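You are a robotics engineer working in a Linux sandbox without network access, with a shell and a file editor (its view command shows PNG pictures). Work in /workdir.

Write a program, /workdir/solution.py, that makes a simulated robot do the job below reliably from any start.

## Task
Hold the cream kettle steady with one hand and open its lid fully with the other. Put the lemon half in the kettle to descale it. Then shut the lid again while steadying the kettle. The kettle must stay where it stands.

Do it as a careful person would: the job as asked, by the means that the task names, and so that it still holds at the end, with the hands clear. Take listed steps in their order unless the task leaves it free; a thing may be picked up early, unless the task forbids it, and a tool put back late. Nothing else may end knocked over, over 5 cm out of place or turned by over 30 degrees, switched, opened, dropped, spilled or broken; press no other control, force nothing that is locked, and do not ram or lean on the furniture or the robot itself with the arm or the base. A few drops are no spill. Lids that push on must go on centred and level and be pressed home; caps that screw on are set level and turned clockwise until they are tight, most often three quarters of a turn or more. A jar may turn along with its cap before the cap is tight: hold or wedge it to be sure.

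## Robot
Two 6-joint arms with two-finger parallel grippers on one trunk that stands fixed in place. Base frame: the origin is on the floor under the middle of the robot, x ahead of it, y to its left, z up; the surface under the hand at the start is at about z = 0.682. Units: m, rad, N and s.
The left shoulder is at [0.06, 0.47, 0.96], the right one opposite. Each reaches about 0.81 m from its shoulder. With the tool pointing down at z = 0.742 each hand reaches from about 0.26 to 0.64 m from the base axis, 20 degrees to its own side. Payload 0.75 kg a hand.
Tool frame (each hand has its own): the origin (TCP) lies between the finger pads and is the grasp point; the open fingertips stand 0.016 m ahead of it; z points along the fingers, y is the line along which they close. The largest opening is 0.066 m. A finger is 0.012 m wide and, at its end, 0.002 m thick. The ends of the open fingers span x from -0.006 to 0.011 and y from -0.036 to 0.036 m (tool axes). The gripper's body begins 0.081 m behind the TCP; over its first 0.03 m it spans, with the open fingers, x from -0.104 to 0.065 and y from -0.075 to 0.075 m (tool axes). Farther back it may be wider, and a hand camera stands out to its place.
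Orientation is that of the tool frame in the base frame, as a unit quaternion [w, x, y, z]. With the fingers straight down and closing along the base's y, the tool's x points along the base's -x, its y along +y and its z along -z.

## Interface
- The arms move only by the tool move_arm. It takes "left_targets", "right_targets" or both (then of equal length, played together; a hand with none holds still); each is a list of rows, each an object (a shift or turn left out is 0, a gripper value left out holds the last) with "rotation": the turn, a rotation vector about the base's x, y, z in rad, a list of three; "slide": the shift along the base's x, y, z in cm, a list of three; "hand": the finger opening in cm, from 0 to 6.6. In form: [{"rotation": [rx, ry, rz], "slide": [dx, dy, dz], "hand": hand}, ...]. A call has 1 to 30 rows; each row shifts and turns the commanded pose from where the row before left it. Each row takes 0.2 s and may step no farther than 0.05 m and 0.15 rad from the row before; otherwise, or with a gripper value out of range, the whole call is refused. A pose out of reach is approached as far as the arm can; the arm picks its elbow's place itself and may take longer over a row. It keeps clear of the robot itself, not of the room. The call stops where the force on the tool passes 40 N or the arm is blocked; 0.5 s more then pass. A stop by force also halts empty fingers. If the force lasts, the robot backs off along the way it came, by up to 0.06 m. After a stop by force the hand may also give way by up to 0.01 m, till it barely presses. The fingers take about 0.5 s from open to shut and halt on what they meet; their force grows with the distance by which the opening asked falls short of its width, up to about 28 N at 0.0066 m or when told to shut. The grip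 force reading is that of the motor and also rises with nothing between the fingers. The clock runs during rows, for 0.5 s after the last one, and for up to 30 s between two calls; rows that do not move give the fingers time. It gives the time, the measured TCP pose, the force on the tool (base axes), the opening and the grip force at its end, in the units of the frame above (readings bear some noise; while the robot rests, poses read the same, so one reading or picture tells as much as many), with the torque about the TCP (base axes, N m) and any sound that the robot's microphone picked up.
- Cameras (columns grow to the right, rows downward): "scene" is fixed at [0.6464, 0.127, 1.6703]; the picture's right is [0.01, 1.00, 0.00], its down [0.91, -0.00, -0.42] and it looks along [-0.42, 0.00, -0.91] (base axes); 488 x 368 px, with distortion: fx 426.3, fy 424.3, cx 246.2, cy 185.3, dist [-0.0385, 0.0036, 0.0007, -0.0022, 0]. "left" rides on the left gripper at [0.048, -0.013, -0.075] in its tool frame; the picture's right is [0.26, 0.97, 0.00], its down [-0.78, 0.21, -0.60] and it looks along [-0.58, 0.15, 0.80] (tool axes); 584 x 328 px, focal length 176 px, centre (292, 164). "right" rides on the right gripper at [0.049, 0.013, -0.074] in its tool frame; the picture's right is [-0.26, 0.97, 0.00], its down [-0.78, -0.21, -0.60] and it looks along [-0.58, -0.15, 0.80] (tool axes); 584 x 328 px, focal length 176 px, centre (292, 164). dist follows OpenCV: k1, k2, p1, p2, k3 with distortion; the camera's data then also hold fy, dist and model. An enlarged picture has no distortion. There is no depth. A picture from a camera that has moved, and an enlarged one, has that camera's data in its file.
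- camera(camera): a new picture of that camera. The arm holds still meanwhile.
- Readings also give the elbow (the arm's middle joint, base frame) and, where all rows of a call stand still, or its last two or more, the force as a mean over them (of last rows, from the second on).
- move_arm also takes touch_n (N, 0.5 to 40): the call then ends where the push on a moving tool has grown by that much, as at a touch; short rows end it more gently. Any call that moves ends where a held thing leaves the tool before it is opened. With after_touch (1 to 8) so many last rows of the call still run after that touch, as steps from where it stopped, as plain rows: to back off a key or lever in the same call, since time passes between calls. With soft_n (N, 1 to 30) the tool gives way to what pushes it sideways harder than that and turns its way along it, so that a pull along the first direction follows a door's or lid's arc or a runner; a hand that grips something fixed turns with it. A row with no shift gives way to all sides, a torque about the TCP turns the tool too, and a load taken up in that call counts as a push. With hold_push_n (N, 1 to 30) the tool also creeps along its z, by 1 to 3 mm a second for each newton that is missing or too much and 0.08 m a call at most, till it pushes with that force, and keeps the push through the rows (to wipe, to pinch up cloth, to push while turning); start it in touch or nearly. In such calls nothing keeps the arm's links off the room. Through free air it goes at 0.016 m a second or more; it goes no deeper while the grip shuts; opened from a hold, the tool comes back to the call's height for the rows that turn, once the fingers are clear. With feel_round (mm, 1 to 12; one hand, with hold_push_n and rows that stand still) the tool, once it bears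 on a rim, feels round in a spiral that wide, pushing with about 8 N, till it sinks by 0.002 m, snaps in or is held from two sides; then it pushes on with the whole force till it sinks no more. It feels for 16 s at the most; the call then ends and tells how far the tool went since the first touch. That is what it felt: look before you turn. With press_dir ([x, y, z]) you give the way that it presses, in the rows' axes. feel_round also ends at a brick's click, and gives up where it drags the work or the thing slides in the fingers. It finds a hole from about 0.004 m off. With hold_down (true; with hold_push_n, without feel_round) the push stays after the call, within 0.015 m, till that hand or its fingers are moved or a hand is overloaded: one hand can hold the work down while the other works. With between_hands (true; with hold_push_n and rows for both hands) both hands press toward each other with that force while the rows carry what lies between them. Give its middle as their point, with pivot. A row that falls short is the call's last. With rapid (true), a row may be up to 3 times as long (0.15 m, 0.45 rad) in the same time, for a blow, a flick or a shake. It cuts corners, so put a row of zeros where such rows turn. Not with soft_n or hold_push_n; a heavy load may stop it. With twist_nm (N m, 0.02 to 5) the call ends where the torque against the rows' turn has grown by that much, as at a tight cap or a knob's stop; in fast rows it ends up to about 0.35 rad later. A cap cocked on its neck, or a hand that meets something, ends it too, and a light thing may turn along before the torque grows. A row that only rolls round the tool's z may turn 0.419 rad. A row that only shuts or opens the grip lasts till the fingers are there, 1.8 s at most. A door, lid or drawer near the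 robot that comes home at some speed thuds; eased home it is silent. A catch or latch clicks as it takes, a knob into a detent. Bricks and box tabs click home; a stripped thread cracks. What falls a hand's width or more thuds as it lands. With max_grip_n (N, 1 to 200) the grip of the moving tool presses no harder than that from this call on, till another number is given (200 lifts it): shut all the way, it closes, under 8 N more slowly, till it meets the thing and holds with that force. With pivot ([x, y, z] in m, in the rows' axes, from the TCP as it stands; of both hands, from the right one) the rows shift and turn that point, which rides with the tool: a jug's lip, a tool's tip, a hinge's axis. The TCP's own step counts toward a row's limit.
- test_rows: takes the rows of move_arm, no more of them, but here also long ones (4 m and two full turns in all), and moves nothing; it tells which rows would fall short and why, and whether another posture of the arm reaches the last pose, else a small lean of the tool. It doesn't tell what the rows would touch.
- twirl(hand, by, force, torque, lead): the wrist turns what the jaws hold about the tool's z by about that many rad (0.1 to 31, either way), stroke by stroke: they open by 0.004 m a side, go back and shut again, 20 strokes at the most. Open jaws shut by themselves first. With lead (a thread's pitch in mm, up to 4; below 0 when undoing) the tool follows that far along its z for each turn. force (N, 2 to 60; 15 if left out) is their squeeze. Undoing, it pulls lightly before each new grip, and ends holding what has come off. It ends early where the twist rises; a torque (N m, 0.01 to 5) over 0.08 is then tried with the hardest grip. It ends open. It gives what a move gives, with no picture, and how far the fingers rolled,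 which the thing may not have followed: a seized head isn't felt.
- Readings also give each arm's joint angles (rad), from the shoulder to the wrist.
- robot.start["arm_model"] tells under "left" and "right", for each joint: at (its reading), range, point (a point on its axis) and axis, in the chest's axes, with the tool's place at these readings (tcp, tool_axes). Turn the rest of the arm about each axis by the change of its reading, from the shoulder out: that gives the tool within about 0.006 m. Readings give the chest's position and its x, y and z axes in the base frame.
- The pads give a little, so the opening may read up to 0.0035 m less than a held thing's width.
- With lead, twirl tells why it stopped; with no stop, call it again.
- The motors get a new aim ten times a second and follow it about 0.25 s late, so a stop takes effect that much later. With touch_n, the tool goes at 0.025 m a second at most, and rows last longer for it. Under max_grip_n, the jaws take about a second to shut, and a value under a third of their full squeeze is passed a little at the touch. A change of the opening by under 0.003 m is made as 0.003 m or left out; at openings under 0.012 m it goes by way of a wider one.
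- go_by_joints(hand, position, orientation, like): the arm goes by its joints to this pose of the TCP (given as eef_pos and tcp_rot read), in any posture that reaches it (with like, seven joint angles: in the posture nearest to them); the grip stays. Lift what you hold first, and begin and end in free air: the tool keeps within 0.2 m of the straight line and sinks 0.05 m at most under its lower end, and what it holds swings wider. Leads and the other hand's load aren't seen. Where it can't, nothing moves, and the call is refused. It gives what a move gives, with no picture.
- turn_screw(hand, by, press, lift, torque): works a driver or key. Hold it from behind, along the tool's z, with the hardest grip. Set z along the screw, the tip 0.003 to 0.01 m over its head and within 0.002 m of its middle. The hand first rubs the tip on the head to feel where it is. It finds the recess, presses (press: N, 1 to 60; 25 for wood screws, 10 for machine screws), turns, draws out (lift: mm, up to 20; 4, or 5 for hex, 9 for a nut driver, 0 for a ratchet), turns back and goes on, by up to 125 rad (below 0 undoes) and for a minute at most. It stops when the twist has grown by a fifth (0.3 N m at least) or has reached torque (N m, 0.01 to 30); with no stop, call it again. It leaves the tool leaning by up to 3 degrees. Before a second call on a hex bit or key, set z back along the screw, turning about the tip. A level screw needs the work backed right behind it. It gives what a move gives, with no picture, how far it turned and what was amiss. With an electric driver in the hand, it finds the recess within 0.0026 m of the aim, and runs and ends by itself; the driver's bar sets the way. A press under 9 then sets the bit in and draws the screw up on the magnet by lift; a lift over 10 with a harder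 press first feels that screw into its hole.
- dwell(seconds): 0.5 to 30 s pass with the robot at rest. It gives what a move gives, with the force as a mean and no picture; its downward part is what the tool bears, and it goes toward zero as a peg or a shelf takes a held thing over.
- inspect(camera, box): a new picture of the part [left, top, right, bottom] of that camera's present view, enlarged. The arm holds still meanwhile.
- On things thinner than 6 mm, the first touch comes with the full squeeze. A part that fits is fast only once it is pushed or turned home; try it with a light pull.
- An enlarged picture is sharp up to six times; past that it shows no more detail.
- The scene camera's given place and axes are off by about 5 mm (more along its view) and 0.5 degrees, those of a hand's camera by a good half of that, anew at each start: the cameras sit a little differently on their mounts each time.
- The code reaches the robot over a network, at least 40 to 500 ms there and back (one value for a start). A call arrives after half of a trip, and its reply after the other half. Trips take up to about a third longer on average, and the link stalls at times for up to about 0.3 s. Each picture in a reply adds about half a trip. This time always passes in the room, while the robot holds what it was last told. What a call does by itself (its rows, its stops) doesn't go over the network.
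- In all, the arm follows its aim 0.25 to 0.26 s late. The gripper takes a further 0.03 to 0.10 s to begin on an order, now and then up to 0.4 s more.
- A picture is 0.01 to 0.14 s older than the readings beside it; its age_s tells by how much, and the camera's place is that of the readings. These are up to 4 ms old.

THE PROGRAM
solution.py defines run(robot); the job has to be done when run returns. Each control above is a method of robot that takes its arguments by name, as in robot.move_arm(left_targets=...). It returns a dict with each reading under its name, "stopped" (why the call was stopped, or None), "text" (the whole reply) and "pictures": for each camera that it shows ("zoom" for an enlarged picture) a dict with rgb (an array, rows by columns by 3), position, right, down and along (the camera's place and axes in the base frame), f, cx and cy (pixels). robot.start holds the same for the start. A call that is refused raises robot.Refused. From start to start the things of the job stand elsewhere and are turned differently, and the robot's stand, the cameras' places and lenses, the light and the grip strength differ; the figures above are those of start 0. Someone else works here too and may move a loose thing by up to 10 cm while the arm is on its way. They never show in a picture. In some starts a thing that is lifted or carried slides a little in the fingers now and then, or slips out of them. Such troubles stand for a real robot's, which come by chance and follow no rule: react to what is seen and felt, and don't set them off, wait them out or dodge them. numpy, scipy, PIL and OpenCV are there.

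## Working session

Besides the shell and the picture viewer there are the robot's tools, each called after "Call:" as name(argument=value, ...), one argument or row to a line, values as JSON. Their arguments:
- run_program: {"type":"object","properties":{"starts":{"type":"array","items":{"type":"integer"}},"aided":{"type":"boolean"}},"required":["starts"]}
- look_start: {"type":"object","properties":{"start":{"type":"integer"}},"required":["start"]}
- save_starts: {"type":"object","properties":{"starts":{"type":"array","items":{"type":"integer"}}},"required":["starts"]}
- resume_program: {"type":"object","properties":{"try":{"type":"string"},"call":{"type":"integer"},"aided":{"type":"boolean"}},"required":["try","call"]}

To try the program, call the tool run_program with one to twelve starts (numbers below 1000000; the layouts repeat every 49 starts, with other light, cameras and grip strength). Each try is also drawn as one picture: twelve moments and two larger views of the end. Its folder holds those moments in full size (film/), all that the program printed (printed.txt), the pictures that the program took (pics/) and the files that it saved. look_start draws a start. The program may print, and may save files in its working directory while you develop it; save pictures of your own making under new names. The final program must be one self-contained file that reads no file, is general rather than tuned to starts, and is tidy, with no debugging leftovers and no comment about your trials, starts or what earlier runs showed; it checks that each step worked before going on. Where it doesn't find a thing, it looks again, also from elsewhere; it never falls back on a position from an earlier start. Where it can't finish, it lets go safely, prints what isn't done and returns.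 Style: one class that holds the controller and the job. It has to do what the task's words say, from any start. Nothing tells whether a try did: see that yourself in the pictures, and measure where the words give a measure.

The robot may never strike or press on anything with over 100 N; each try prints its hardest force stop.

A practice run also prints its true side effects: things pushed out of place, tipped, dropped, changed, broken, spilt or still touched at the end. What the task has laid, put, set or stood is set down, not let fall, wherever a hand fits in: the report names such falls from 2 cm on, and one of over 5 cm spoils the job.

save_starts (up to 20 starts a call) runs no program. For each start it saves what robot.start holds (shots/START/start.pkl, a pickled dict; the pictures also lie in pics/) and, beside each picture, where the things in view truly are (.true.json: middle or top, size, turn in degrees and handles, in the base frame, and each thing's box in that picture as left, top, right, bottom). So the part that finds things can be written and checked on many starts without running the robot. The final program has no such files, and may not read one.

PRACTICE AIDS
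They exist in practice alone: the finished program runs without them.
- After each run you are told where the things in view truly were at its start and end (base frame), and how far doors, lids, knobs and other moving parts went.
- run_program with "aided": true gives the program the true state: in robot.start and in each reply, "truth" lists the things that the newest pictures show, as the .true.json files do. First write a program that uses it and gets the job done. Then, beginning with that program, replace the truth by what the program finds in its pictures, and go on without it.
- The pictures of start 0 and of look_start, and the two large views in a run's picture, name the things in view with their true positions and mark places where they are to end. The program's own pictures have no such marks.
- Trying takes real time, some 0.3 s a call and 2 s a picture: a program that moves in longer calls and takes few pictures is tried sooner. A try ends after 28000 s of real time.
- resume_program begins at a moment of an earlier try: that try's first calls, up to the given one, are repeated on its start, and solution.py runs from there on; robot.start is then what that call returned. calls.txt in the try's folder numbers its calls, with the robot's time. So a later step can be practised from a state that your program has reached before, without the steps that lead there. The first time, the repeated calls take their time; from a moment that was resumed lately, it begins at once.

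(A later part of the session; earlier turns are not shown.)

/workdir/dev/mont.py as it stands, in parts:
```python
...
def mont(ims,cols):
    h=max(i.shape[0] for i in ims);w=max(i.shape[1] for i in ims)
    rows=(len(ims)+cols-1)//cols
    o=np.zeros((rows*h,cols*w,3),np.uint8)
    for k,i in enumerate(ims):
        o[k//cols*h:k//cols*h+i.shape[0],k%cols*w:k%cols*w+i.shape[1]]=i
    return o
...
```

Call:
run_program(
  starts=[1029,1033,1037,1041,1045,1049,1053,1057,1061,1065,1069,1073],
)

```text
start 1029: the program ran to its end; ended at 257 s after 152 calls; force stops 0; side effects: none; picture: runs/039_start1029/film.png
truly, at the start (base frame, m): kettle middle [0.421, 0.137, 0.78], turned -147.0 degrees; kettle lid middle [0.444, 0.152, 0.881], turned to -0.0 degrees (shut 0.0, open 82.0); lemon half middle [0.467, -0.033, 0.695], turned 85.0 degrees; lid middle [0.52, 0.365, 0.777], turned -81.0 degrees; kettle switch middle [0.348, 0.205, 0.704], turned to -0.0 degrees (shut 0.0, open 14.0); apricot jam jar middle [0.52, 0.365, 0.731], turned -81.0 degrees; lid middle [0.63, 0.41, 0.777], turned -75.0 degrees
truly, at the end (base frame, m): kettle middle [0.421, 0.137, 0.78], turned -147.0 degrees; kettle lid middle [0.445, 0.152, 0.881], turned to -0.0 degrees (shut 0.0, open 82.0); lid middle [0.52, 0.365, 0.777], turned -81.0 degrees; apricot jam jar middle [0.52, 0.365, 0.731], turned -81.0 degrees; slice of bread middle [0.449, 0.56, 0.694]
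truly, parts that move: kettle lid turns from 0 (shut) to 82 (open) degrees: -0 at the start, -0 to 81.8 on the way, -0 at the end; kettle switch turns from 0 (shut) to 14 (open) degrees: -0 at the start, -0 to -0 on the way, 0 at the end; toaster browning dial turns from 0 (shut) to 180 (open) degrees: 90 at the start, 90 to 90 on the way, 90 at the end; left ring knob turns from 0 (shut) to 160 (open) degrees: 0 at the start, 0 to 0 on the way, 0 at the end
Done.

start 1033: the program ran to its end; ended at 351 s after 186 calls; force stops 0; side effects: none; picture: runs/039_start1033/film.png
truly, at the start (base frame, m): kettle middle [0.434, 0.16, 0.78], turned -53.0 degrees; kettle lid middle [0.417, 0.183, 0.881], turned to -0.0 degrees (shut 0.0, open 82.0); lemon half middle [0.419, -0.055, 0.695], turned 27.0 degrees; kettle switch middle [0.371, 0.083, 0.704], turned to -0.0 degrees (shut 0.0, open 14.0); lid middle [0.52, 0.365, 0.777], turned -81.0 degrees
truly, at the end (base frame, m): kettle middle [0.434, 0.159, 0.78], turned -54.0 degrees; kettle lid middle [0.418, 0.182, 0.881], turned to -0.0 degrees (shut 0.0, open 82.0); lid middle [0.52, 0.365, 0.777], turned -81.0 degrees; apricot jam jar middle [0.52, 0.365, 0.731], turned -81.0 degrees; slice of bread middle [0.449, 0.56, 0.694]
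truly, parts that move: kettle lid turns from 0 (shut) to 82 (open) degrees: -0 at the start, -0 to 82 on the way, -0 at the end; kettle switch turns from 0 (shut) to 14 (open) degrees: -0 at the start, -0 to -0 on the way, 0 at the end; igniter button slides from 0 (shut) to 4 (open) mm: -0 at the start, -0 to -0 on the way, -0 at the end; toaster browning dial turns from 0 (shut) to 180 (open) degrees: 90 at the start, 90 to 90 on the way, 90 at the end; left ring knob turns from 0 (shut) to 160 (open) degrees: 0 at the start, 0 to 0 on the way, 0 at the end
Done.

start 1037: the program ran to its end; ended at 267 s after 159 calls; force stops 0; side effects: none; picture: runs/039_start1037/film.png
truly, at the start (base frame, m): kettle middle [0.379, 0.125, 0.78], turned 22.0 degrees; kettle lid middle [0.353, 0.115, 0.881], turned to -0.0 degrees (shut 0.0, open 82.0); lemon half middle [0.437, -0.062, 0.695], turned -92.0 degrees; lid middle [0.52, 0.315, 0.777], turned -81.0 degrees; apricot jam jar middle [0.52, 0.315, 0.731], turned -81.0 degrees; kettle switch middle [0.438, 0.045, 0.704], turned to -0.0 degrees (shut 0.0, open 14.0); lid middle [0.63, 0.36, 0.777], turned -76.0 degrees; slice of bread middle [0.449, 0.51, 0.694]
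truly, at the end (base frame, m): kettle middle [0.378, 0.126, 0.78], turned 23.0 degrees; kettle lid middle [0.352, 0.116, 0.881], turned to -0.0 degrees (shut 0.0, open 82.0); lemon half middle [0.35, 0.107, 0.709], turned 149.0 degrees; lid middle [0.52, 0.315, 0.777], turned -81.0 degrees; slice of bread middle [0.449, 0.51, 0.694]
truly, parts that move: kettle lid turns from 0 (shut) to 82 (open) degrees: -0 at the start, -0 to 82 on the way, -0 at the end; kettle switch turns from 0 (shut) to 14 (open) degrees: -0 at the start, -0 to -0 on the way, 0 at the end; toaster browning dial turns from 0 (shut) to 180 (open) degrees: 90 at the start, 90 to 90 on the way, 90 at the end; toaster lever slides from 0 (shut) to 60 (open) mm: -0 at the start, -0 to -0 on the way, -0 at the end; igniter button slides from 0 (shut) to 4 (open) mm: -0 at the start, -0 to -0 on the way, -0 at the end
Done.

start 1041: the program ran to its end; ended at 419 s after 198 calls; force stops 0; side effects: none; picture: runs/039_start1041/film.png
truly, at the start (base frame, m): kettle middle [0.507, 0.018, 0.78], turned 178.0 degrees; kettle lid middle [0.535, 0.017, 0.881], turned to -0.0 degrees (shut 0.0, open 82.0); lemon half middle [0.533, -0.156, 0.695], turned 130.0 degrees; lid middle [0.52, 0.215, 0.777], turned -81.0 degrees; kettle switch middle [0.486, 0.115, 0.704], turned to -0.0 degrees (shut 0.0, open 14.0); apricot jam jar middle [0.52, 0.215, 0.731], turned -81.0 degrees; lid middle [0.63, 0.26, 0.777], turned -75.0 degrees
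truly, at the end (base frame, m): kettle middle [0.508, 0.017, 0.78], turned 179.0 degrees; kettle lid middle [0.536, 0.016, 0.881], turned to -0.0 degrees (shut 0.0, open 82.0); bread tray middle [0.45, 0.48, 0.704], turned -90.0 degrees; slice of bread middle [0.449, 0.41, 0.694]; toaster browning dial middle [0.573, 0.44, 0.751], turned to 90.0 degrees (shut 0.0, open 180.0); slice of bread middle [0.449, 0.55, 0.694]
truly, parts that move: kettle lid turns from 0 (shut) to 82 (open) degrees: -0 at the start, -0 to 82 on the way, -0 at the end; kettle switch turns from 0 (shut) to 14 (open) degrees: -0 at the start, -0 to -0 on the way, 0 at the end; toaster browning dial turns from 0 (shut) to 180 (open) degrees: 90 at the start, 90 to 90 on the way, 90 at the end; toaster lever slides from 0 (shut) to 60 (open) mm: -0 at the start, -0 to -0 on the way, -0 at the end
Setback with the lemon: the right hand lost its hold
Done.

start 1045: the program ran to its end; ended at 321 s after 171 calls; force stops 0; side effects: none; picture: runs/039_start1045/film.png
truly, at the start (base frame, m): kettle middle [0.529, 0.102, 0.78], turned 80.0 degrees; kettle lid middle [0.524, 0.074, 0.881], turned to -0.0 degrees (shut 0.0, open 82.0); lemon half middle [0.326, -0.051, 0.695], turned 68.0 degrees; lid middle [0.52, 0.365, 0.777], turned -81.0 degrees
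truly, at the end (base frame, m): kettle middle [0.529, 0.101, 0.78], turned 80.0 degrees; kettle lid middle [0.524, 0.073, 0.881], turned to -0.0 degrees (shut 0.0, open 82.0); lemon half middle [0.534, 0.082, 0.709], turned 92.0 degrees; lid middle [0.52, 0.365, 0.777], turned -81.0 degrees; apricot jam jar middle [0.52, 0.365, 0.731], turned -81.0 degrees; slice of bread middle [0.449, 0.56, 0.694]
truly, parts that move: kettle lid turns from 0 (shut) to 82 (open) degrees: -0 at the start, -0 to 82 on the way, -0 at the end; toaster browning dial turns from 0 (shut) to 180 (open) degrees: 90 at the start, 90 to 90 on the way, 90 at the end; toaster lever slides from 0 (shut) to 60 (open) mm: -0 at the start, -0 to -0 on the way, -0 at the end; kettle switch turns from 0 (shut) to 14 (open) degrees: -0 at the start, -0 to -0 on the way, 0 at the end; igniter button slides from 0 (shut) to 4 (open) mm: -0 at the start, -0 to -0 on the way, -0 at the end; match box lid turns from 0 (shut) to 88 (open) degrees: -0 at the start, -0 to -0 on the way, -0 at the end
Done.

start 1049: the program ran to its end; ended at 277 s after 171 calls; force stops 0; side effects: none; picture: runs/039_start1049/film.png
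truly, at the start (base frame, m): kettle middle [0.473, 0.142, 0.78], turned -5.0 degrees; kettle lid middle [0.446, 0.145, 0.881], turned to -0.0 degrees (shut 0.0, open 82.0); lemon half middle [0.502, -0.17, 0.695], turned 122.0 degrees; kettle switch middle [0.489, 0.044, 0.704], turned to -0.0 degrees (shut 0.0, open 14.0)
truly, at the end (base frame, m): kettle middle [0.473, 0.142, 0.78], turned -7.0 degrees; kettle lid middle [0.445, 0.147, 0.881], turned to -0.0 degrees (shut 0.0, open 82.0); lemon half middle [0.452, 0.157, 0.709], turned -49.0 degrees; lid middle [0.57, 0.315, 0.777], turned -81.0 degrees
truly, parts that move: kettle lid turns from 0 (shut) to 82 (open) degrees: -0 at the start, -0 to 82 on the way, -0 at the end; kettle switch turns from 0 (shut) to 14 (open) degrees: -0 at the start, -0 to -0 on the way, 0 at the end; toaster browning dial turns from 0 (shut) to 180 (open) degrees: 90 at the start, 90 to 90 on the way, 90 at the end; toaster lever slides from 0 (shut) to 60 (open) mm: -0 at the start, -0 to -0 on the way, -0 at the end; igniter button slides from 0 (shut) to 4 (open) mm: -0 at the start, -0 to -0 on the way, -0 at the end
Done.

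start 1053: the program ran to its end; ended at 283 s after 163 calls; force stops 0; side effects: none; picture: runs/039_start1053/film.png
truly, at the start (base frame, m): kettle middle [0.37, 0.089, 0.78], turned 173.0 degrees; kettle lid middle [0.398, 0.085, 0.881], turned to -0.0 degrees (shut 0.0, open 82.0); lemon half middle [0.424, -0.142, 0.695], turned -54.0 degrees; kettle switch middle [0.358, 0.188, 0.704], turned to -0.0 degrees (shut 0.0, open 14.0); lid middle [0.52, 0.265, 0.777], turned -81.0 degrees; apricot jam jar middle [0.52, 0.265, 0.731], turned -81.0 degrees; lid middle [0.63, 0.31, 0.777], turned -76.0 degrees
truly, at the end (base frame, m): kettle middle [0.37, 0.087, 0.78], turned 172.0 degrees; kettle lid middle [0.398, 0.083, 0.881], turned to -0.0 degrees (shut 0.0, open 82.0); lid middle [0.52, 0.265, 0.777], turned -81.0 degrees; slice of bread middle [0.449, 0.46, 0.694]; bread tray middle [0.45, 0.53, 0.704], turned -90.0 degrees; toaster browning dial middle [0.573, 0.49, 0.751], turned to 90.0 degrees (shut 0.0, open 180.0)
truly, parts that move: kettle lid turns from 0 (shut) to 82 (open) degrees: -0 at the start, -0 to 82 on the way, -0 at the end; kettle switch turns from 0 (shut) to 14 (open) degrees: -0 at the start, -0 to -0 on the way, 0 at the end; toaster browning dial turns from 0 (shut) to 180 (open) degrees: 90 at the start, 90 to 90 on the way, 90 at the end; toaster lever slides from 0 (shut) to 60 (open) mm: -0 at the start, -0 to -0 on the way, -0 at the end; left ring knob turns from 0 (shut) to 160 (open) degrees: 0 at the start, 0 to 0 on the way, 0 at the end
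Done.

start 1057: the program ran to its end; ended at 258 s after 168 calls; force stops 0; side effects: none; picture: runs/039_start1057/film.png
truly, at the start (base frame, m): kettle middle [0.429, 0.047, 0.78], turned -44.0 degrees; kettle lid middle [0.409, 0.067, 0.881], turned to -0.0 degrees (shut 0.0, open 82.0); lemon half middle [0.472, -0.25, 0.695], turned -162.0 degrees; kettle switch middle [0.38, -0.039, 0.704], turned to -0.0 degrees (shut 0.0, open 14.0)
truly, at the end (base frame, m): kettle middle [0.429, 0.047, 0.78], turned -43.0 degrees; kettle lid middle [0.409, 0.067, 0.881], turned to -0.0 degrees (shut 0.0, open 82.0); lid middle [0.52, 0.265, 0.777], turned -81.0 degrees; slice of bread middle [0.449, 0.46, 0.694]; bread tray middle [0.45, 0.53, 0.704], turned -90.0 degrees; toaster browning dial middle [0.573, 0.49, 0.751], turned to 90.0 degrees (shut 0.0, open 180.0)
truly, parts that move: kettle lid turns from 0 (shut) to 82 (open) degrees: -0 at the start, -0 to 82 on the way, -0 at the end; kettle switch turns from 0 (shut) to 14 (open) degrees: -0 at the start, -0 to -0 on the way, 0 at the end; toaster browning dial turns from 0 (shut) to 180 (open) degrees: 90 at the start, 90 to 90 on the way, 90 at the end; toaster lever slides from 0 (shut) to 60 (open) mm: -0 at the start, -0 to -0 on the way, -0 at the end; igniter button slides from 0 (shut) to 4 (open) mm: -0 at the start, -0 to -0 on the way, -0 at the end
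Done.

start 1061: the program ran to its end; ended at 290 s after 156 calls; force stops 0; side effects: none; picture: runs/039_start1061/film.png
truly, at the start (base frame, m): kettle middle [0.47, 0.117, 0.78], turned 15.0 degrees; kettle lid middle [0.443, 0.11, 0.881], turned to -0.0 degrees (shut 0.0, open 82.0); lemon half middle [0.29, -0.032, 0.695], turned -178.0 degrees; lid middle [0.52, 0.365, 0.777], turned -81.0 degrees; apricot jam jar middle [0.52, 0.365, 0.731], turned -81.0 degrees; lid middle [0.63, 0.41, 0.777], turned -76.0 degrees; kettle switch middle [0.518, 0.03, 0.704], turned to -0.0 degrees (shut 0.0, open 14.0)
truly, at the end (base frame, m): kettle middle [0.47, 0.117, 0.78], turned 14.0 degrees; kettle lid middle [0.443, 0.111, 0.881], turned to -0.0 degrees (shut 0.0, open 82.0); lid middle [0.52, 0.365, 0.777], turned -81.0 degrees; apricot jam jar middle [0.52, 0.365, 0.731], turned -81.0 degrees; slice of bread middle [0.449, 0.56, 0.694]
truly, parts that move: kettle lid turns from 0 (shut) to 82 (open) degrees: -0 at the start, -0 to 82 on the way, -0 at the end; kettle switch turns from 0 (shut) to 14 (open) degrees: -0 at the start, -0 to -0 on the way, 0 at the end; toaster browning dial turns from 0 (shut) to 180 (open) degrees: 90 at the start, 90 to 90 on the way, 90 at the end; toaster lever slides from 0 (shut) to 60 (open) mm: -0 at the start, -0 to -0 on the way, -0 at the end
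Done.

start 1065: the program ran to its end; ended at 309 s after 157 calls; force stops 0; side effects: none; picture: runs/039_start1065/film.png
truly, at the start (base frame, m): kettle middle [0.423, 0.164, 0.78], turned 152.0 degrees; kettle lid middle [0.448, 0.15, 0.881], turned to -0.0 degrees (shut 0.0, open 82.0); lemon half middle [0.5, -0.066, 0.695], turned -69.0 degrees; lid middle [0.52, 0.365, 0.777], turned -81.0 degrees; kettle switch middle [0.448, 0.26, 0.704], turned to -0.0 degrees (shut 0.0, open 14.0)
truly, at the end (base frame, m): kettle middle [0.426, 0.161, 0.78], turned 153.0 degrees; kettle lid middle [0.451, 0.148, 0.881], turned to -0.0 degrees (shut 0.0, open 82.0); lid middle [0.52, 0.365, 0.777], turned -81.0 degrees; apricot jam jar middle [0.52, 0.365, 0.731], turned -81.0 degrees
truly, parts that move: kettle lid turns from 0 (shut) to 82 (open) degrees: -0 at the start, -0 to 82 on the way, -0 at the end; kettle switch turns from 0 (shut) to 14 (open) degrees: -0 at the start, -0 to -0 on the way, 0 at the end; toaster browning dial turns from 0 (shut) to 180 (open) degrees: 90 at the start, 90 to 90 on the way, 90 at the end; igniter button slides from 0 (shut) to 4 (open) mm: -0 at the start, -0 to -0 on the way, -0 at the end; match box lid turns from 0 (shut) to 88 (open) degrees: -0 at the start, -0 to -0 on the way, -0 at the end
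Done.

start 1069: the program ran to its end; ended at 312 s after 178 calls; force stops 0; side effects: none; picture: runs/039_start1069/film.png
truly, at the start (base frame, m): kettle middle [0.425, 0.071, 0.78], turned -97.0 degrees; kettle lid middle [0.429, 0.098, 0.881], turned to -0.0 degrees (shut 0.0, open 82.0); lemon half middle [0.519, -0.125, 0.695], turned -72.0 degrees; kettle switch middle [0.327, 0.058, 0.704], turned to -0.0 degrees (shut 0.0, open 14.0)
truly, at the end (base frame, m): kettle middle [0.425, 0.071, 0.78], turned -97.0 degrees; kettle lid middle [0.429, 0.098, 0.881], turned to -0.0 degrees (shut 0.0, open 82.0); lid middle [0.57, 0.315, 0.777], turned -81.0 degrees
truly, parts that move: kettle lid turns from 0 (shut) to 82 (open) degrees: -0 at the start, -0 to 82 on the way, -0 at the end; kettle switch turns from 0 (shut) to 14 (open) degrees: -0 at the start, -0 to -0 on the way, 0 at the end; toaster browning dial turns from 0 (shut) to 180 (open) degrees: 90 at the start, 90 to 90 on the way, 90 at the end; toaster lever slides from 0 (shut) to 60 (open) mm: -0 at the start, -0 to -0 on the way, -0 at the end
Done.

start 1073: the program ran to its end; ended at 300 s after 151 calls; force stops 0; side effects: none; picture: runs/039_start1073/film.png
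truly, at the start (base frame, m): kettle middle [0.423, 0.128, 0.78], turned -10.0 degrees; kettle lid middle [0.395, 0.133, 0.881], turned to -0.0 degrees (shut 0.0, open 82.0); lemon half middle [0.432, -0.034, 0.695], turned 89.0 degrees; kettle switch middle [0.43, 0.028, 0.704], turned to -0.0 degrees (shut 0.0, open 14.0); lid middle [0.52, 0.365, 0.777], turned -81.0 degrees; apricot jam jar middle [0.52, 0.365, 0.731], turned -81.0 degrees
truly, at the end (base frame, m): kettle middle [0.423, 0.129, 0.78], turned -9.0 degrees; kettle lid middle [0.395, 0.134, 0.881], turned to -0.0 degrees (shut 0.0, open 82.0); lid middle [0.52, 0.365, 0.777], turned -81.0 degrees; apricot jam jar middle [0.52, 0.365, 0.731], turned -81.0 degrees; slice of bread middle [0.449, 0.56, 0.694]
truly, parts that move: kettle lid turns from 0 (shut) to 82 (open) degrees: -0 at the start, -0 to 82 on the way, -0 at the end; kettle switch turns from 0 (shut) to 14 (open) degrees: -0 at the start, -0 to -0 on the way, 0 at the end; match box lid turns from 0 (shut) to 88 (open) degrees: -0 at the start, -0 to -0 on the way, -0 at the end
Done.
```

```bash
cd /workdir; cp -r src src_039; cp solution.py src_039/solution_final.py; ls runs/039_start1029 runs/039_start1029/film; ls runs/039_start1029/pics | grep png | tr '\n' ' '; tail -45 runs/039_start1029/calls.txt | cut -c1-150; cat dev/mont.py
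```

```text
runs/039_start1029:
calls.txt
film
film.png
pics
printed.txt
solution.py

runs/039_start1029/film:
00_0s.png
01_11s.png
02_30s.png
03_46s.png
04_70s.png
05_90s.png
06_121s.png
07_137s.png
08_164s.png
09_188s.png
10_226s.png
11_257s.png
000_left.png 000_right.png 000_scene.png 004_left.png 008_right.png 009_scene.png 010_scene.png 011_zoom.png 018_right.png 020_right.png 029_left.png 031_left.png 055_zoom.png 056_scene.png 057_zoom.png 066_zoom.png 072_right.png 074_right.png 077_right.png 095_scene.png 096_zoom.png 097_zoom.png 103_left.png 105_left.png 107_left.png 119_left.png 121_left.png 123_left.png 132_scene.png 137_right.png 139_right.png 144_zoom.png 149_left.png 152_left.png 171_left.png 108 187.9 s go_by_joints
109 188.0 s camera
110 189.1 s move_arm
111 191.1 s go_by_joints
112 192.7 s go_by_joints
113 194.3 s go_by_joints
114 194.4 s camera
115 197.0 s move_arm
116 197.1 s camera
117 199.2 s move_arm
118 200.2 s move_arm
119 202.0 s move_arm
120 202.1 s inspect
121 203.7 s move_arm
122 205.6 s go_by_joints
123 207.1 s go_by_joints
124 208.4 s go_by_joints
125 208.5 s camera
126 211.0 s move_arm
127 211.1 s camera
128 212.7 s move_arm
129 214.2 s move_arm
130 217.7 s move_arm
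131 221.5 s move_arm
132 226.3 s move_arm
133 230.1 s move_arm
134 232.3 s move_arm
135 233.2 s move_arm
136 234.2 s move_arm
137 235.2 s move_arm
138 236.2 s move_arm
139 237.2 s move_arm
140 238.2 s move_arm
141 239.2 s move_arm
142 240.2 s move_arm
143 242.6 s move_arm
144 242.7 s camera
145 244.7 s go_by_joints
146 246.1 s go_by_joints
147 247.2 s move_arm
148 248.2 s move_arm
149 251.4 s move_arm
150 253.4 s go_by_joints
151 254.9 s go_by_joints
152 256.5 s go_by_joints
import sys,cv2,numpy as np
def mont(ims,cols):
    h=max(i.shape[0] for i in ims);w=max(i.shape[1] for i in ims)
    rows=(len(ims)+cols-1)//cols
    o=np.zeros((rows*h,cols*w,3),np.uint8)
    for k,i in enumerate(ims):
        o[k//cols*h:k//cols*h+i.shape[0],k%cols*w:k%cols*w+i.shape[1]]=i
    return o
if __name__=='__main__':
    out=sys.argv[1];cols=int(sys.argv[2])
    ims=[]
    for f in sys.argv[3:]:
        i=cv2.imread(f);cv2.putText(i,f[-32:],(3,12),0,0.45,(0,255,255),1);ims.append(i)
    cv2.imwrite(out,mont(ims,cols))
```

View /workdir/runs/039_start1041/film.png

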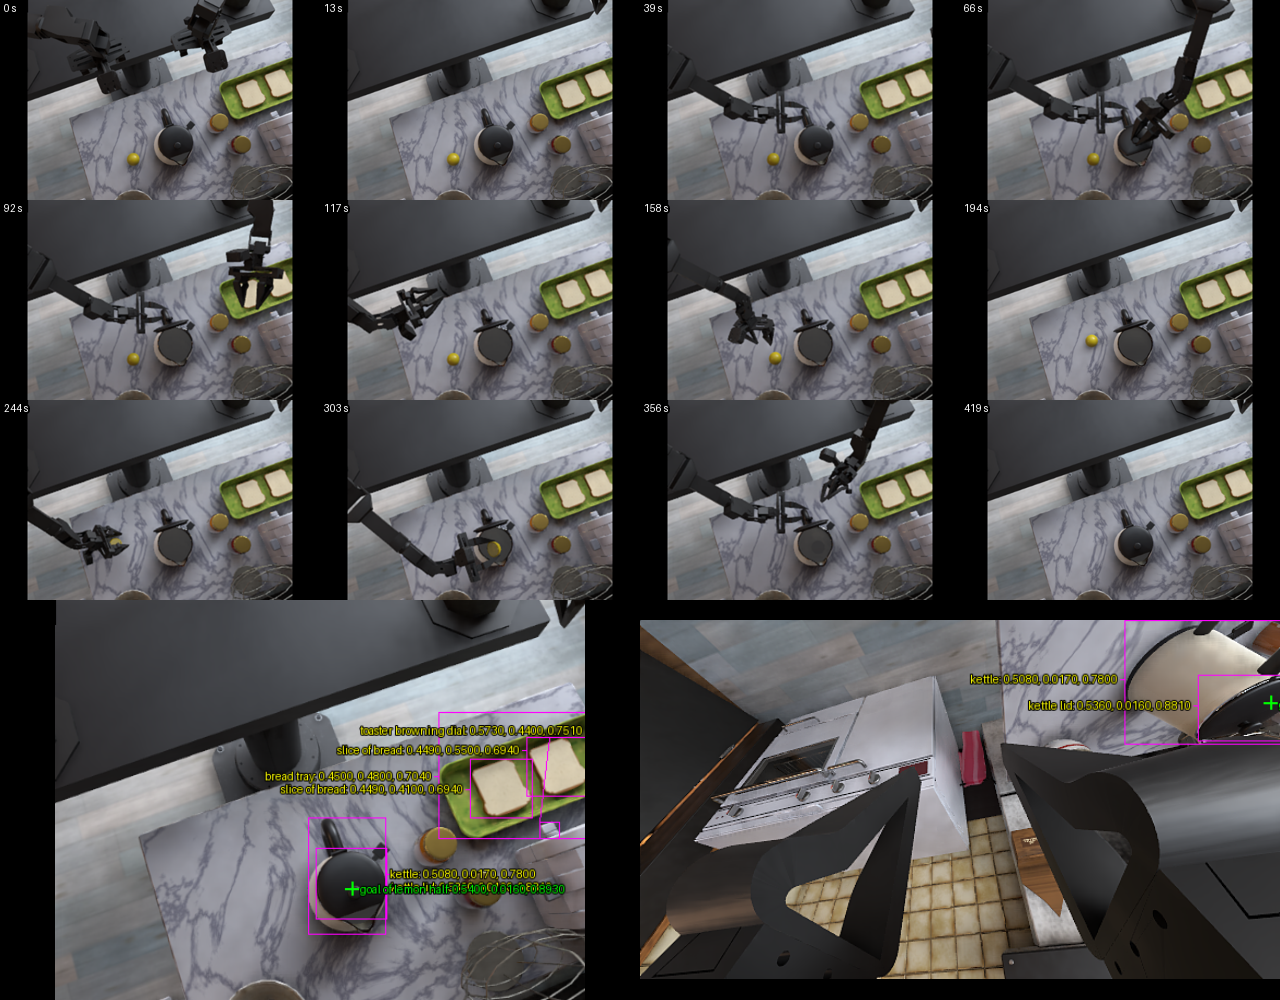

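```bash
cd /workdir; cat > dev/proof.py <<'E'
import sys,glob,os,cv2,numpy as np
sys.path.insert(0,'/workdir/dev')
from mont import mont
ims=[]
for r in sorted(glob.glob(f'/workdir/runs/{sys.argv[1]}_start*')):
    p=sorted(glob.glob(r+'/pics/*.png'))
    k=max(i for i,f in enumerate(p) if f.endswith('scene.png'))
    j=max(i for i in range(k) if p[i].endswith(('left.png','right.png')))
    z=[f for f in p[k:] if f.endswith('zoom.png')][0]
    a=cv2.resize(cv2.imread(p[j])[:,100:484],(234,200)); b=cv2.resize(cv2.imread(z),(200,200))
    c=cv2.resize(cv2.imread(sorted(glob.glob(r+'/film/*.png'))[-1]),(265,200))
    im=(255*(np.hstack([a,b,c])/255.)**.75).astype(np.uint8)
    cv2.putText(im,r.split('start')[-1],(3,14),0,.55,(0,255,255),2); ims.append(im)
cv2.imwrite('/tmp/proof.png',mont(ims,2))
E
python dev/proof.py 039
```

```text
(no output)
```

View /tmp/proof.png

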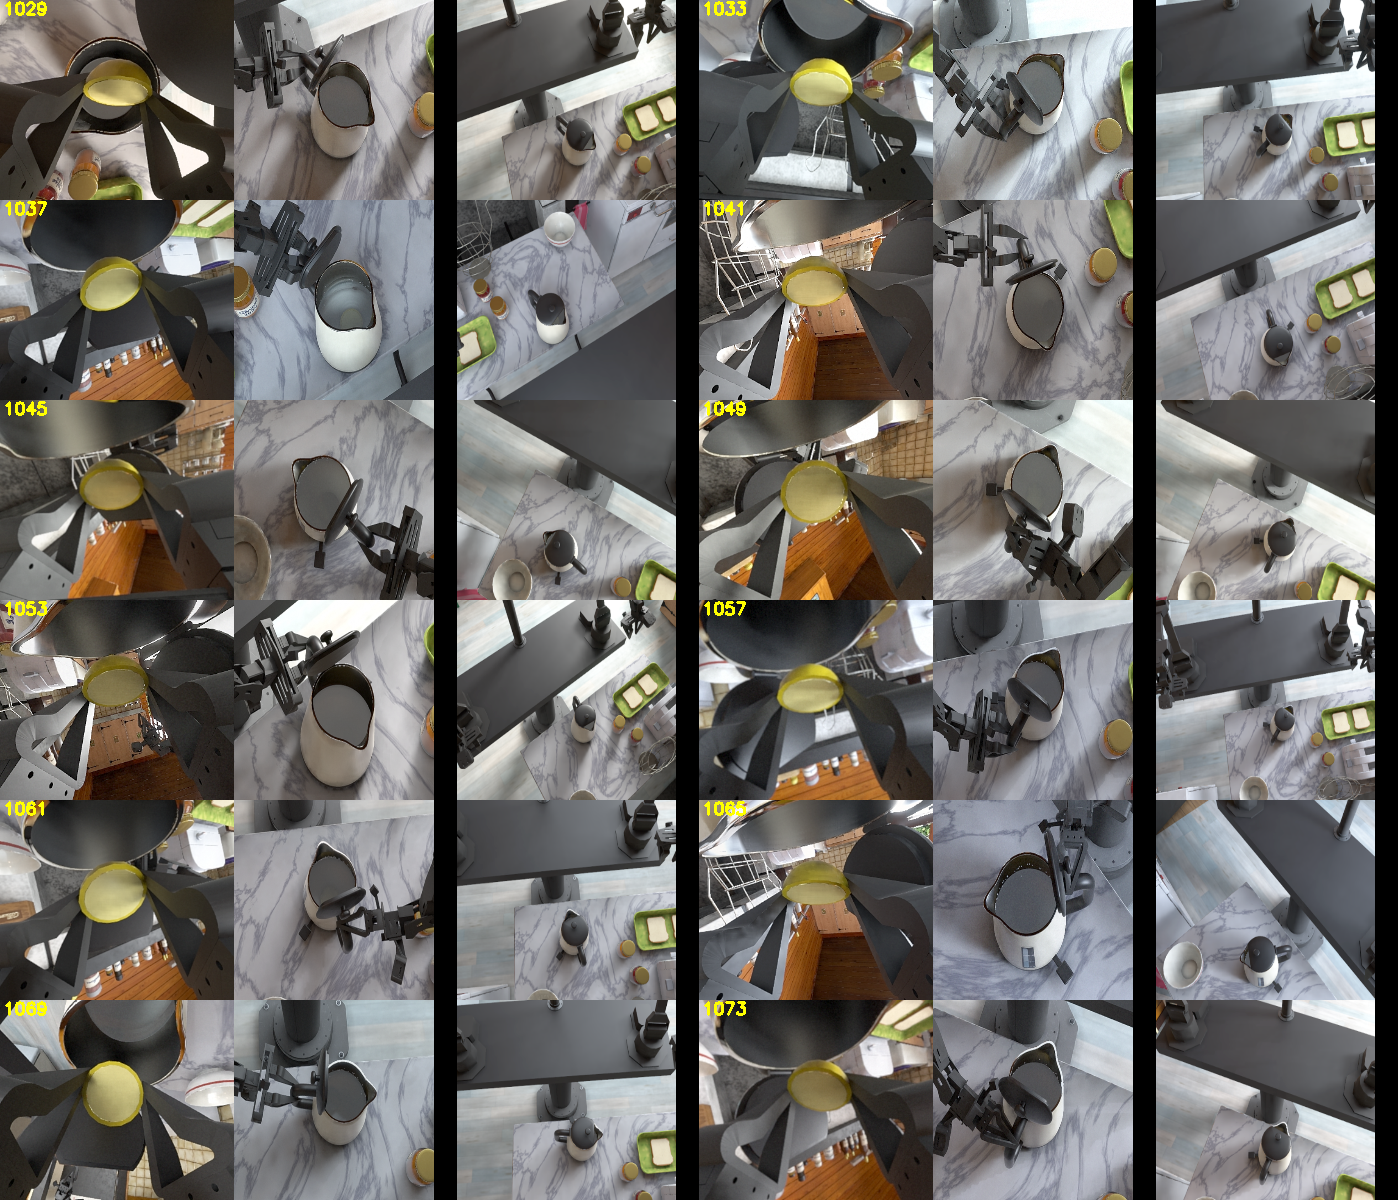

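Call:
run_program(
  starts=[2059,2063,2067,2071,2075,2079,2083,2087,2091,2095,2099,2103],
)

```text
start 2059: the program ran to its end; ended at 242 s after 166 calls; force stops 0; side effects: none; picture: runs/040_start2059/film.png
truly, at the start (base frame, m): kettle middle [0.472, 0.083, 0.78], turned 3.0 degrees; kettle lid middle [0.444, 0.083, 0.881], turned to -0.0 degrees (shut 0.0, open 82.0); lemon half middle [0.399, -0.261, 0.695], turned 134.0 degrees; lid middle [0.57, 0.265, 0.777], turned -81.0 degrees; kettle switch middle [0.501, -0.012, 0.704], turned to -0.0 degrees (shut 0.0, open 14.0)
truly, at the end (base frame, m): kettle middle [0.473, 0.083, 0.78], turned 1.0 degrees; kettle lid middle [0.445, 0.083, 0.881], turned to -0.0 degrees (shut 0.0, open 82.0); lemon half middle [0.461, 0.098, 0.715], turned -75.0 degrees
truly, parts that move: kettle lid turns from 0 (shut) to 82 (open) degrees: -0 at the start, -0 to 82 on the way, -0 at the end; kettle switch turns from 0 (shut) to 14 (open) degrees: -0 at the start, -0 to -0 on the way, 0 at the end; toaster browning dial turns from 0 (shut) to 180 (open) degrees: 90 at the start, 90 to 90 on the way, 90 at the end; toaster lever slides from 0 (shut) to 60 (open) mm: -0 at the start, -0 to -0 on the way, -0 at the end
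Done.

start 2063: the program ran to its end; ended at 300 s after 156 calls; force stops 0; side effects: none; picture: runs/040_start2063/film.png
truly, at the start (base frame, m): kettle middle [0.476, 0.042, 0.78], turned 85.0 degrees; kettle lid middle [0.473, 0.014, 0.881], turned to -0.0 degrees (shut 0.0, open 82.0); lemon half middle [0.551, -0.177, 0.695], turned -69.0 degrees
truly, at the end (base frame, m): kettle middle [0.476, 0.042, 0.78], turned 84.0 degrees; kettle lid middle [0.472, 0.014, 0.881], turned to -0.0 degrees (shut 0.0, open 82.0); lid middle [0.57, 0.315, 0.777], turned -81.0 degrees
truly, parts that move: kettle lid turns from 0 (shut) to 82 (open) degrees: -0 at the start, -0 to 82 on the way, -0 at the end; toaster browning dial turns from 0 (shut) to 180 (open) degrees: 90 at the start, 90 to 90 on the way, 90 at the end; kettle switch turns from 0 (shut) to 14 (open) degrees: -0 at the start, -0 to -0 on the way, 0 at the end; toaster lever slides from 0 (shut) to 60 (open) mm: -0 at the start, -0 to -0 on the way, -0 at the end; igniter button slides from 0 (shut) to 4 (open) mm: -0 at the start, -0 to -0 on the way, -0 at the end
Done.

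start 2067: the program ran to its end; ended at 298 s after 180 calls; force stops 0; side effects: none; picture: runs/040_start2067/film.png
truly, at the start (base frame, m): kettle middle [0.555, 0.128, 0.78], turned -77.0 degrees; kettle lid middle [0.549, 0.156, 0.881], turned to -0.0 degrees (shut 0.0, open 82.0); lemon half middle [0.445, -0.123, 0.695], turned -40.0 degrees; lid middle [0.52, 0.315, 0.777], turned -81.0 degrees
truly, at the end (base frame, m): kettle middle [0.555, 0.129, 0.78], turned -78.0 degrees; kettle lid middle [0.55, 0.156, 0.881], turned to -0.0 degrees (shut 0.0, open 82.0); lid middle [0.52, 0.315, 0.777], turned -81.0 degrees; slice of bread middle [0.449, 0.51, 0.694]
truly, parts that move: kettle lid turns from 0 (shut) to 82 (open) degrees: -0 at the start, -0 to 82 on the way, -0 at the end; kettle switch turns from 0 (shut) to 14 (open) degrees: -0 at the start, -0 to -0 on the way, 0 at the end; match box lid turns from 0 (shut) to 88 (open) degrees: -0 at the start, -0 to -0 on the way, -0 at the end; toaster browning dial turns from 0 (shut) to 180 (open) degrees: 90 at the start, 90 to 90 on the way, 90 at the end; toaster lever slides from 0 (shut) to 60 (open) mm: -0 at the start, -0 to -0 on the way, -0 at the end
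Done.

start 2071: the program ran to its end; ended at 243 s after 155 calls; force stops 0; side effects: none; picture: runs/040_start2071/film.png
truly, at the start (base frame, m): kettle middle [0.464, 0.057, 0.78], turned 7.0 degrees; kettle lid middle [0.436, 0.054, 0.881], turned to -0.0 degrees (shut 0.0, open 82.0); lemon half middle [0.533, -0.138, 0.695], turned 110.0 degrees; lid middle [0.52, 0.265, 0.777], turned -81.0 degrees
truly, at the end (base frame, m): kettle middle [0.463, 0.057, 0.78], turned 5.0 degrees; kettle lid middle [0.435, 0.055, 0.881], turned to -0.0 degrees (shut 0.0, open 82.0); lemon half middle [0.429, 0.05, 0.709], turned -113.0 degrees; lid middle [0.52, 0.265, 0.777], turned -81.0 degrees; slice of bread middle [0.449, 0.46, 0.694]; bread tray middle [0.45, 0.53, 0.704], turned -90.0 degrees; toaster browning dial middle [0.573, 0.49, 0.751], turned to 90.0 degrees (shut 0.0, open 180.0)
truly, parts that move: kettle lid turns from 0 (shut) to 82 (open) degrees: -0 at the start, -0 to 82 on the way, -0 at the end; toaster browning dial turns from 0 (shut) to 180 (open) degrees: 90 at the start, 90 to 90 on the way, 90 at the end; toaster lever slides from 0 (shut) to 60 (open) mm: -0 at the start, -0 to -0 on the way, -0 at the end; kettle switch turns from 0 (shut) to 14 (open) degrees: -0 at the start, -0 to -0 on the way, 0 at the end; igniter button slides from 0 (shut) to 4 (open) mm: -0 at the start, -0 to -0 on the way, -0 at the end
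Done.

start 2075: the program ran to its end; ended at 353 s after 176 calls; force stops 0; side effects: none; picture: runs/040_start2075/film.png
truly, at the start (base frame, m): kettle middle [0.462, 0.099, 0.78], turned -29.0 degrees; kettle lid middle [0.438, 0.113, 0.881], turned to -0.0 degrees (shut 0.0, open 82.0); lemon half middle [0.454, -0.133, 0.695], turned -140.0 degrees; kettle switch middle [0.437, 0.003, 0.704], turned to -0.0 degrees (shut 0.0, open 14.0); lid middle [0.57, 0.315, 0.777], turned -81.0 degrees
truly, at the end (base frame, m): kettle middle [0.463, 0.099, 0.78], turned -29.0 degrees; kettle lid middle [0.438, 0.113, 0.881], turned to -0.0 degrees (shut 0.0, open 82.0); lid middle [0.57, 0.315, 0.777], turned -81.0 degrees
truly, parts that move: kettle lid turns from 0 (shut) to 82 (open) degrees: -0 at the start, -0 to 82 on the way, -0 at the end; kettle switch turns from 0 (shut) to 14 (open) degrees: -0 at the start, -0 to -0 on the way, 0 at the end; igniter button slides from 0 (shut) to 4 (open) mm: -0 at the start, -0 to -0 on the way, -0 at the end; match box lid turns from 0 (shut) to 88 (open) degrees: -0 at the start, -0 to -0 on the way, -0 at the end
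Done.

start 2079: the program ran to its end; ended at 366 s after 185 calls; force stops 0; side effects: none; picture: runs/040_start2079/film.png
truly, at the start (base frame, m): kettle middle [0.473, 0.147, 0.78], turned -163.0 degrees; kettle lid middle [0.5, 0.154, 0.881], turned to -0.0 degrees (shut 0.0, open 82.0); lemon half middle [0.515, -0.043, 0.695], turned -9.0 degrees; lid middle [0.52, 0.315, 0.777], turned -81.0 degrees; kettle switch middle [0.422, 0.232, 0.704], turned to -0.0 degrees (shut 0.0, open 14.0); apricot jam jar middle [0.52, 0.315, 0.731], turned -81.0 degrees; lid middle [0.63, 0.36, 0.777], turned -76.0 degrees
truly, at the end (base frame, m): kettle middle [0.473, 0.145, 0.78], turned -163.0 degrees; kettle lid middle [0.5, 0.153, 0.881], turned to -0.0 degrees (shut 0.0, open 82.0); lid middle [0.52, 0.315, 0.777], turned -81.0 degrees
truly, parts that move: kettle lid turns from 0 (shut) to 82 (open) degrees: -0 at the start, -0 to 81.9 on the way, -0 at the end; kettle switch turns from 0 (shut) to 14 (open) degrees: -0 at the start, -0 to -0 on the way, 0 at the end; toaster browning dial turns from 0 (shut) to 180 (open) degrees: 90 at the start, 90 to 90 on the way, 90 at the end; toaster lever slides from 0 (shut) to 60 (open) mm: -0 at the start, -0 to -0 on the way, -0 at the end; igniter button slides from 0 (shut) to 4 (open) mm: -0 at the start, -0 to -0 on the way, -0 at the end; match box lid turns from 0 (shut) to 88 (open) degrees: -0 at the start, -0 to -0 on the way, -0 at the end
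Setback with the lemon: the right hand lost its hold
Done.

start 2083: the program ran to its end; ended at 304 s after 187 calls; force stops 0; side effects: none; picture: runs/040_start2083/film.png
truly, at the start (base frame, m): kettle middle [0.511, 0.131, 0.78], turned -13.0 degrees; kettle lid middle [0.484, 0.138, 0.881], turned to -0.0 degrees (shut 0.0, open 82.0); lemon half middle [0.308, -0.088, 0.695], turned -141.0 degrees; lid middle [0.52, 0.315, 0.777], turned -81.0 degrees; apricot jam jar middle [0.52, 0.315, 0.731], turned -81.0 degrees; lid middle [0.63, 0.36, 0.777], turned -76.0 degrees
truly, at the end (base frame, m): kettle middle [0.511, 0.131, 0.78], turned -13.0 degrees; kettle lid middle [0.483, 0.138, 0.881], turned to -0.0 degrees (shut 0.0, open 82.0); lid middle [0.52, 0.315, 0.777], turned -81.0 degrees; slice of bread middle [0.449, 0.51, 0.694]; bread tray middle [0.45, 0.58, 0.704], turned -90.0 degrees
truly, parts that move: kettle lid turns from 0 (shut) to 82 (open) degrees: -0 at the start, -0 to 82 on the way, -0 at the end; kettle switch turns from 0 (shut) to 14 (open) degrees: -0 at the start, -0 to -0 on the way, 0 at the end; toaster browning dial turns from 0 (shut) to 180 (open) degrees: 90 at the start, 90 to 90 on the way, 90 at the end; toaster lever slides from 0 (shut) to 60 (open) mm: -0 at the start, -0 to -0 on the way, -0 at the end; igniter button slides from 0 (shut) to 4 (open) mm: -0 at the start, -0 to -0 on the way, -0 at the end; match box lid turns from 0 (shut) to 88 (open) degrees: -0 at the start, -0 to -0 on the way, -0 at the end
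Done.

start 2087: the program ran to its end; ended at 292 s after 153 calls; force stops 0; side effects: none; picture: runs/040_start2087/film.png
truly, at the start (base frame, m): kettle middle [0.476, 0.037, 0.78], turned -93.0 degrees; kettle lid middle [0.477, 0.065, 0.881], turned to -0.0 degrees (shut 0.0, open 82.0); lemon half middle [0.326, -0.073, 0.695], turned 156.0 degrees; lid middle [0.52, 0.265, 0.777], turned -81.0 degrees; kettle switch middle [0.378, 0.018, 0.704], turned to -0.0 degrees (shut 0.0, open 14.0); apricot jam jar middle [0.52, 0.265, 0.731], turned -81.0 degrees; lid middle [0.63, 0.31, 0.777], turned -76.0 degrees
truly, at the end (base frame, m): kettle middle [0.475, 0.038, 0.78], turned -93.0 degrees; kettle lid middle [0.477, 0.066, 0.881], turned to -0.0 degrees (shut 0.0, open 82.0); lid middle [0.52, 0.265, 0.777], turned -81.0 degrees; slice of bread middle [0.449, 0.46, 0.694]; bread tray middle [0.45, 0.53, 0.704], turned -90.0 degrees; toaster browning dial middle [0.573, 0.49, 0.751], turned to 90.0 degrees (shut 0.0, open 180.0)
truly, parts that move: kettle lid turns from 0 (shut) to 82 (open) degrees: -0 at the start, -0 to 82 on the way, -0 at the end; kettle switch turns from 0 (shut) to 14 (open) degrees: -0 at the start, -0 to -0 on the way, 0 at the end; toaster browning dial turns from 0 (shut) to 180 (open) degrees: 90 at the start, 90 to 90 on the way, 90 at the end; toaster lever slides from 0 (shut) to 60 (open) mm: -0 at the start, -0 to -0 on the way, -0 at the end; match box lid turns from 0 (shut) to 88 (open) degrees: -0 at the start, -0 to -0 on the way, -0 at the end
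Done.

start 2091: the program ran to its end; ended at 384 s after 214 calls; force stops 0; side effects: none; picture: runs/040_start2091/film.png
truly, at the start (base frame, m): kettle middle [0.485, -0.004, 0.78], turned -2.0 degrees; kettle lid middle [0.457, -0.003, 0.881], turned to -0.0 degrees (shut 0.0, open 82.0); lemon half middle [0.304, -0.171, 0.695], turned 172.0 degrees; kettle switch middle [0.506, -0.101, 0.704], turned to -0.0 degrees (shut 0.0, open 14.0); lid middle [0.52, 0.265, 0.777], turned -81.0 degrees
truly, at the end (base frame, m): kettle middle [0.485, -0.005, 0.78], turned -2.0 degrees; kettle lid middle [0.457, -0.003, 0.881], turned to -0.0 degrees (shut 0.0, open 82.0); lid middle [0.52, 0.265, 0.777], turned -81.0 degrees; slice of bread middle [0.449, 0.46, 0.694]; bread tray middle [0.45, 0.53, 0.704], turned -90.0 degrees
truly, parts that move: kettle lid turns from 0 (shut) to 82 (open) degrees: -0 at the start, -0 to 82 on the way, -0 at the end; kettle switch turns from 0 (shut) to 14 (open) degrees: -0 at the start, -0 to -0 on the way, 0 at the end; toaster browning dial turns from 0 (shut) to 180 (open) degrees: 90 at the start, 90 to 90 on the way, 90 at the end; match box lid turns from 0 (shut) to 88 (open) degrees: -0 at the start, -0 to -0 on the way, -0 at the end; toaster lever slides from 0 (shut) to 60 (open) mm: -0 at the start, -0 to -0 on the way, -0 at the end
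Setback with the lemon: the right hand lost its hold
Done.

start 2095: the program ran to its end; ended at 291 s after 160 calls; force stops 0; side effects: none; picture: runs/040_start2095/film.png
truly, at the start (base frame, m): kettle middle [0.507, 0.138, 0.78], turned -97.0 degrees; kettle lid middle [0.511, 0.165, 0.881], turned to -0.0 degrees (shut 0.0, open 82.0); lemon half middle [0.408, -0.131, 0.695], turned 153.0 degrees; lid middle [0.52, 0.315, 0.777], turned -81.0 degrees; kettle switch middle [0.408, 0.126, 0.704], turned to -0.0 degrees (shut 0.0, open 14.0); apricot jam jar middle [0.52, 0.315, 0.731], turned -81.0 degrees
truly, at the end (base frame, m): kettle middle [0.508, 0.136, 0.78], turned -100.0 degrees; kettle lid middle [0.514, 0.164, 0.881], turned to -0.0 degrees (shut 0.0, open 82.0); lid middle [0.52, 0.315, 0.777], turned -81.0 degrees; slice of bread middle [0.449, 0.51, 0.694]
truly, parts that move: kettle lid turns from 0 (shut) to 82 (open) degrees: -0 at the start, -0 to 81.9 on the way, -0 at the end; kettle switch turns from 0 (shut) to 14 (open) degrees: -0 at the start, -0 to -0 on the way, 0 at the end; toaster browning dial turns from 0 (shut) to 180 (open) degrees: 90 at the start, 90 to 90 on the way, 90 at the end; toaster lever slides from 0 (shut) to 60 (open) mm: -0 at the start, -0 to -0 on the way, -0 at the end; match box lid turns from 0 (shut) to 88 (open) degrees: -0 at the start, -0 to -0 on the way, -0 at the end
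Done.

start 2099: the program ran to its end; ended at 237 s after 155 calls; force stops 0; side effects: none; picture: runs/040_start2099/film.png
truly, at the start (base frame, m): kettle middle [0.468, 0.047, 0.78], turned 106.0 degrees; kettle lid middle [0.476, 0.02, 0.881], turned to -0.0 degrees (shut 0.0, open 82.0); lemon half middle [0.456, -0.174, 0.695], turned 21.0 degrees; lid middle [0.52, 0.265, 0.777], turned -81.0 degrees; apricot jam jar middle [0.52, 0.265, 0.731], turned -81.0 degrees; kettle switch middle [0.554, 0.097, 0.704], turned to -0.0 degrees (shut 0.0, open 14.0); lid middle [0.63, 0.31, 0.777], turned -75.0 degrees
truly, at the end (base frame, m): kettle middle [0.468, 0.048, 0.78], turned 107.0 degrees; kettle lid middle [0.475, 0.021, 0.881], turned to -0.0 degrees (shut 0.0, open 82.0); lemon half middle [0.482, 0.009, 0.709], turned 102.0 degrees; lid middle [0.52, 0.265, 0.777], turned -81.0 degrees; slice of bread middle [0.449, 0.46, 0.694]; bread tray middle [0.45, 0.53, 0.704], turned -90.0 degrees; toaster browning dial middle [0.573, 0.49, 0.751], turned to 90.0 degrees (shut 0.0, open 180.0)
truly, parts that move: kettle lid turns from 0 (shut) to 82 (open) degrees: -0 at the start, -0 to 82 on the way, -0 at the end; kettle switch turns from 0 (shut) to 14 (open) degrees: -0 at the start, -0 to -0 on the way, 0 at the end; toaster browning dial turns from 0 (shut) to 180 (open) degrees: 90 at the start, 90 to 90 on the way, 90 at the end; toaster lever slides from 0 (shut) to 60 (open) mm: -0 at the start, -0 to -0 on the way, -0 at the end
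Done.

start 2103: the program ran to its end; ended at 275 s after 166 calls; force stops 0; side effects: none; picture: runs/040_start2103/film.png
truly, at the start (base frame, m): kettle middle [0.461, 0.065, 0.78], turned 22.0 degrees; kettle lid middle [0.435, 0.055, 0.881], turned to -0.0 degrees (shut 0.0, open 82.0); lemon half middle [0.384, -0.177, 0.695], turned 106.0 degrees; lid middle [0.52, 0.315, 0.777], turned -81.0 degrees; apricot jam jar middle [0.52, 0.315, 0.731], turned -81.0 degrees; kettle switch middle [0.519, -0.016, 0.704], turned to -0.0 degrees (shut 0.0, open 14.0)
truly, at the end (base frame, m): kettle middle [0.46, 0.065, 0.78], turned 21.0 degrees; kettle lid middle [0.434, 0.055, 0.881], turned to -0.0 degrees (shut 0.0, open 82.0); lid middle [0.52, 0.315, 0.777], turned -81.0 degrees; slice of bread middle [0.449, 0.51, 0.694]; bread tray middle [0.45, 0.58, 0.704], turned -90.0 degrees; toaster browning dial middle [0.573, 0.54, 0.751], turned to 90.0 degrees (shut 0.0, open 180.0)
truly, parts that move: kettle lid turns from 0 (shut) to 82 (open) degrees: -0 at the start, -0 to 82 on the way, -0 at the end; kettle switch turns from 0 (shut) to 14 (open) degrees: -0 at the start, -0 to -0 on the way, 0 at the end; toaster lever slides from 0 (shut) to 60 (open) mm: -0 at the start, -0 to -0 on the way, -0 at the end; toaster browning dial turns from 0 (shut) to 180 (open) degrees: 90 at the start, 90 to 90 on the way, 90 at the end
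Done.
```

```bash
cd /workdir; cmp solution.py runs/040_start2059/solution.py && echo same; python dev/proof.py 040
```

```text
same
```

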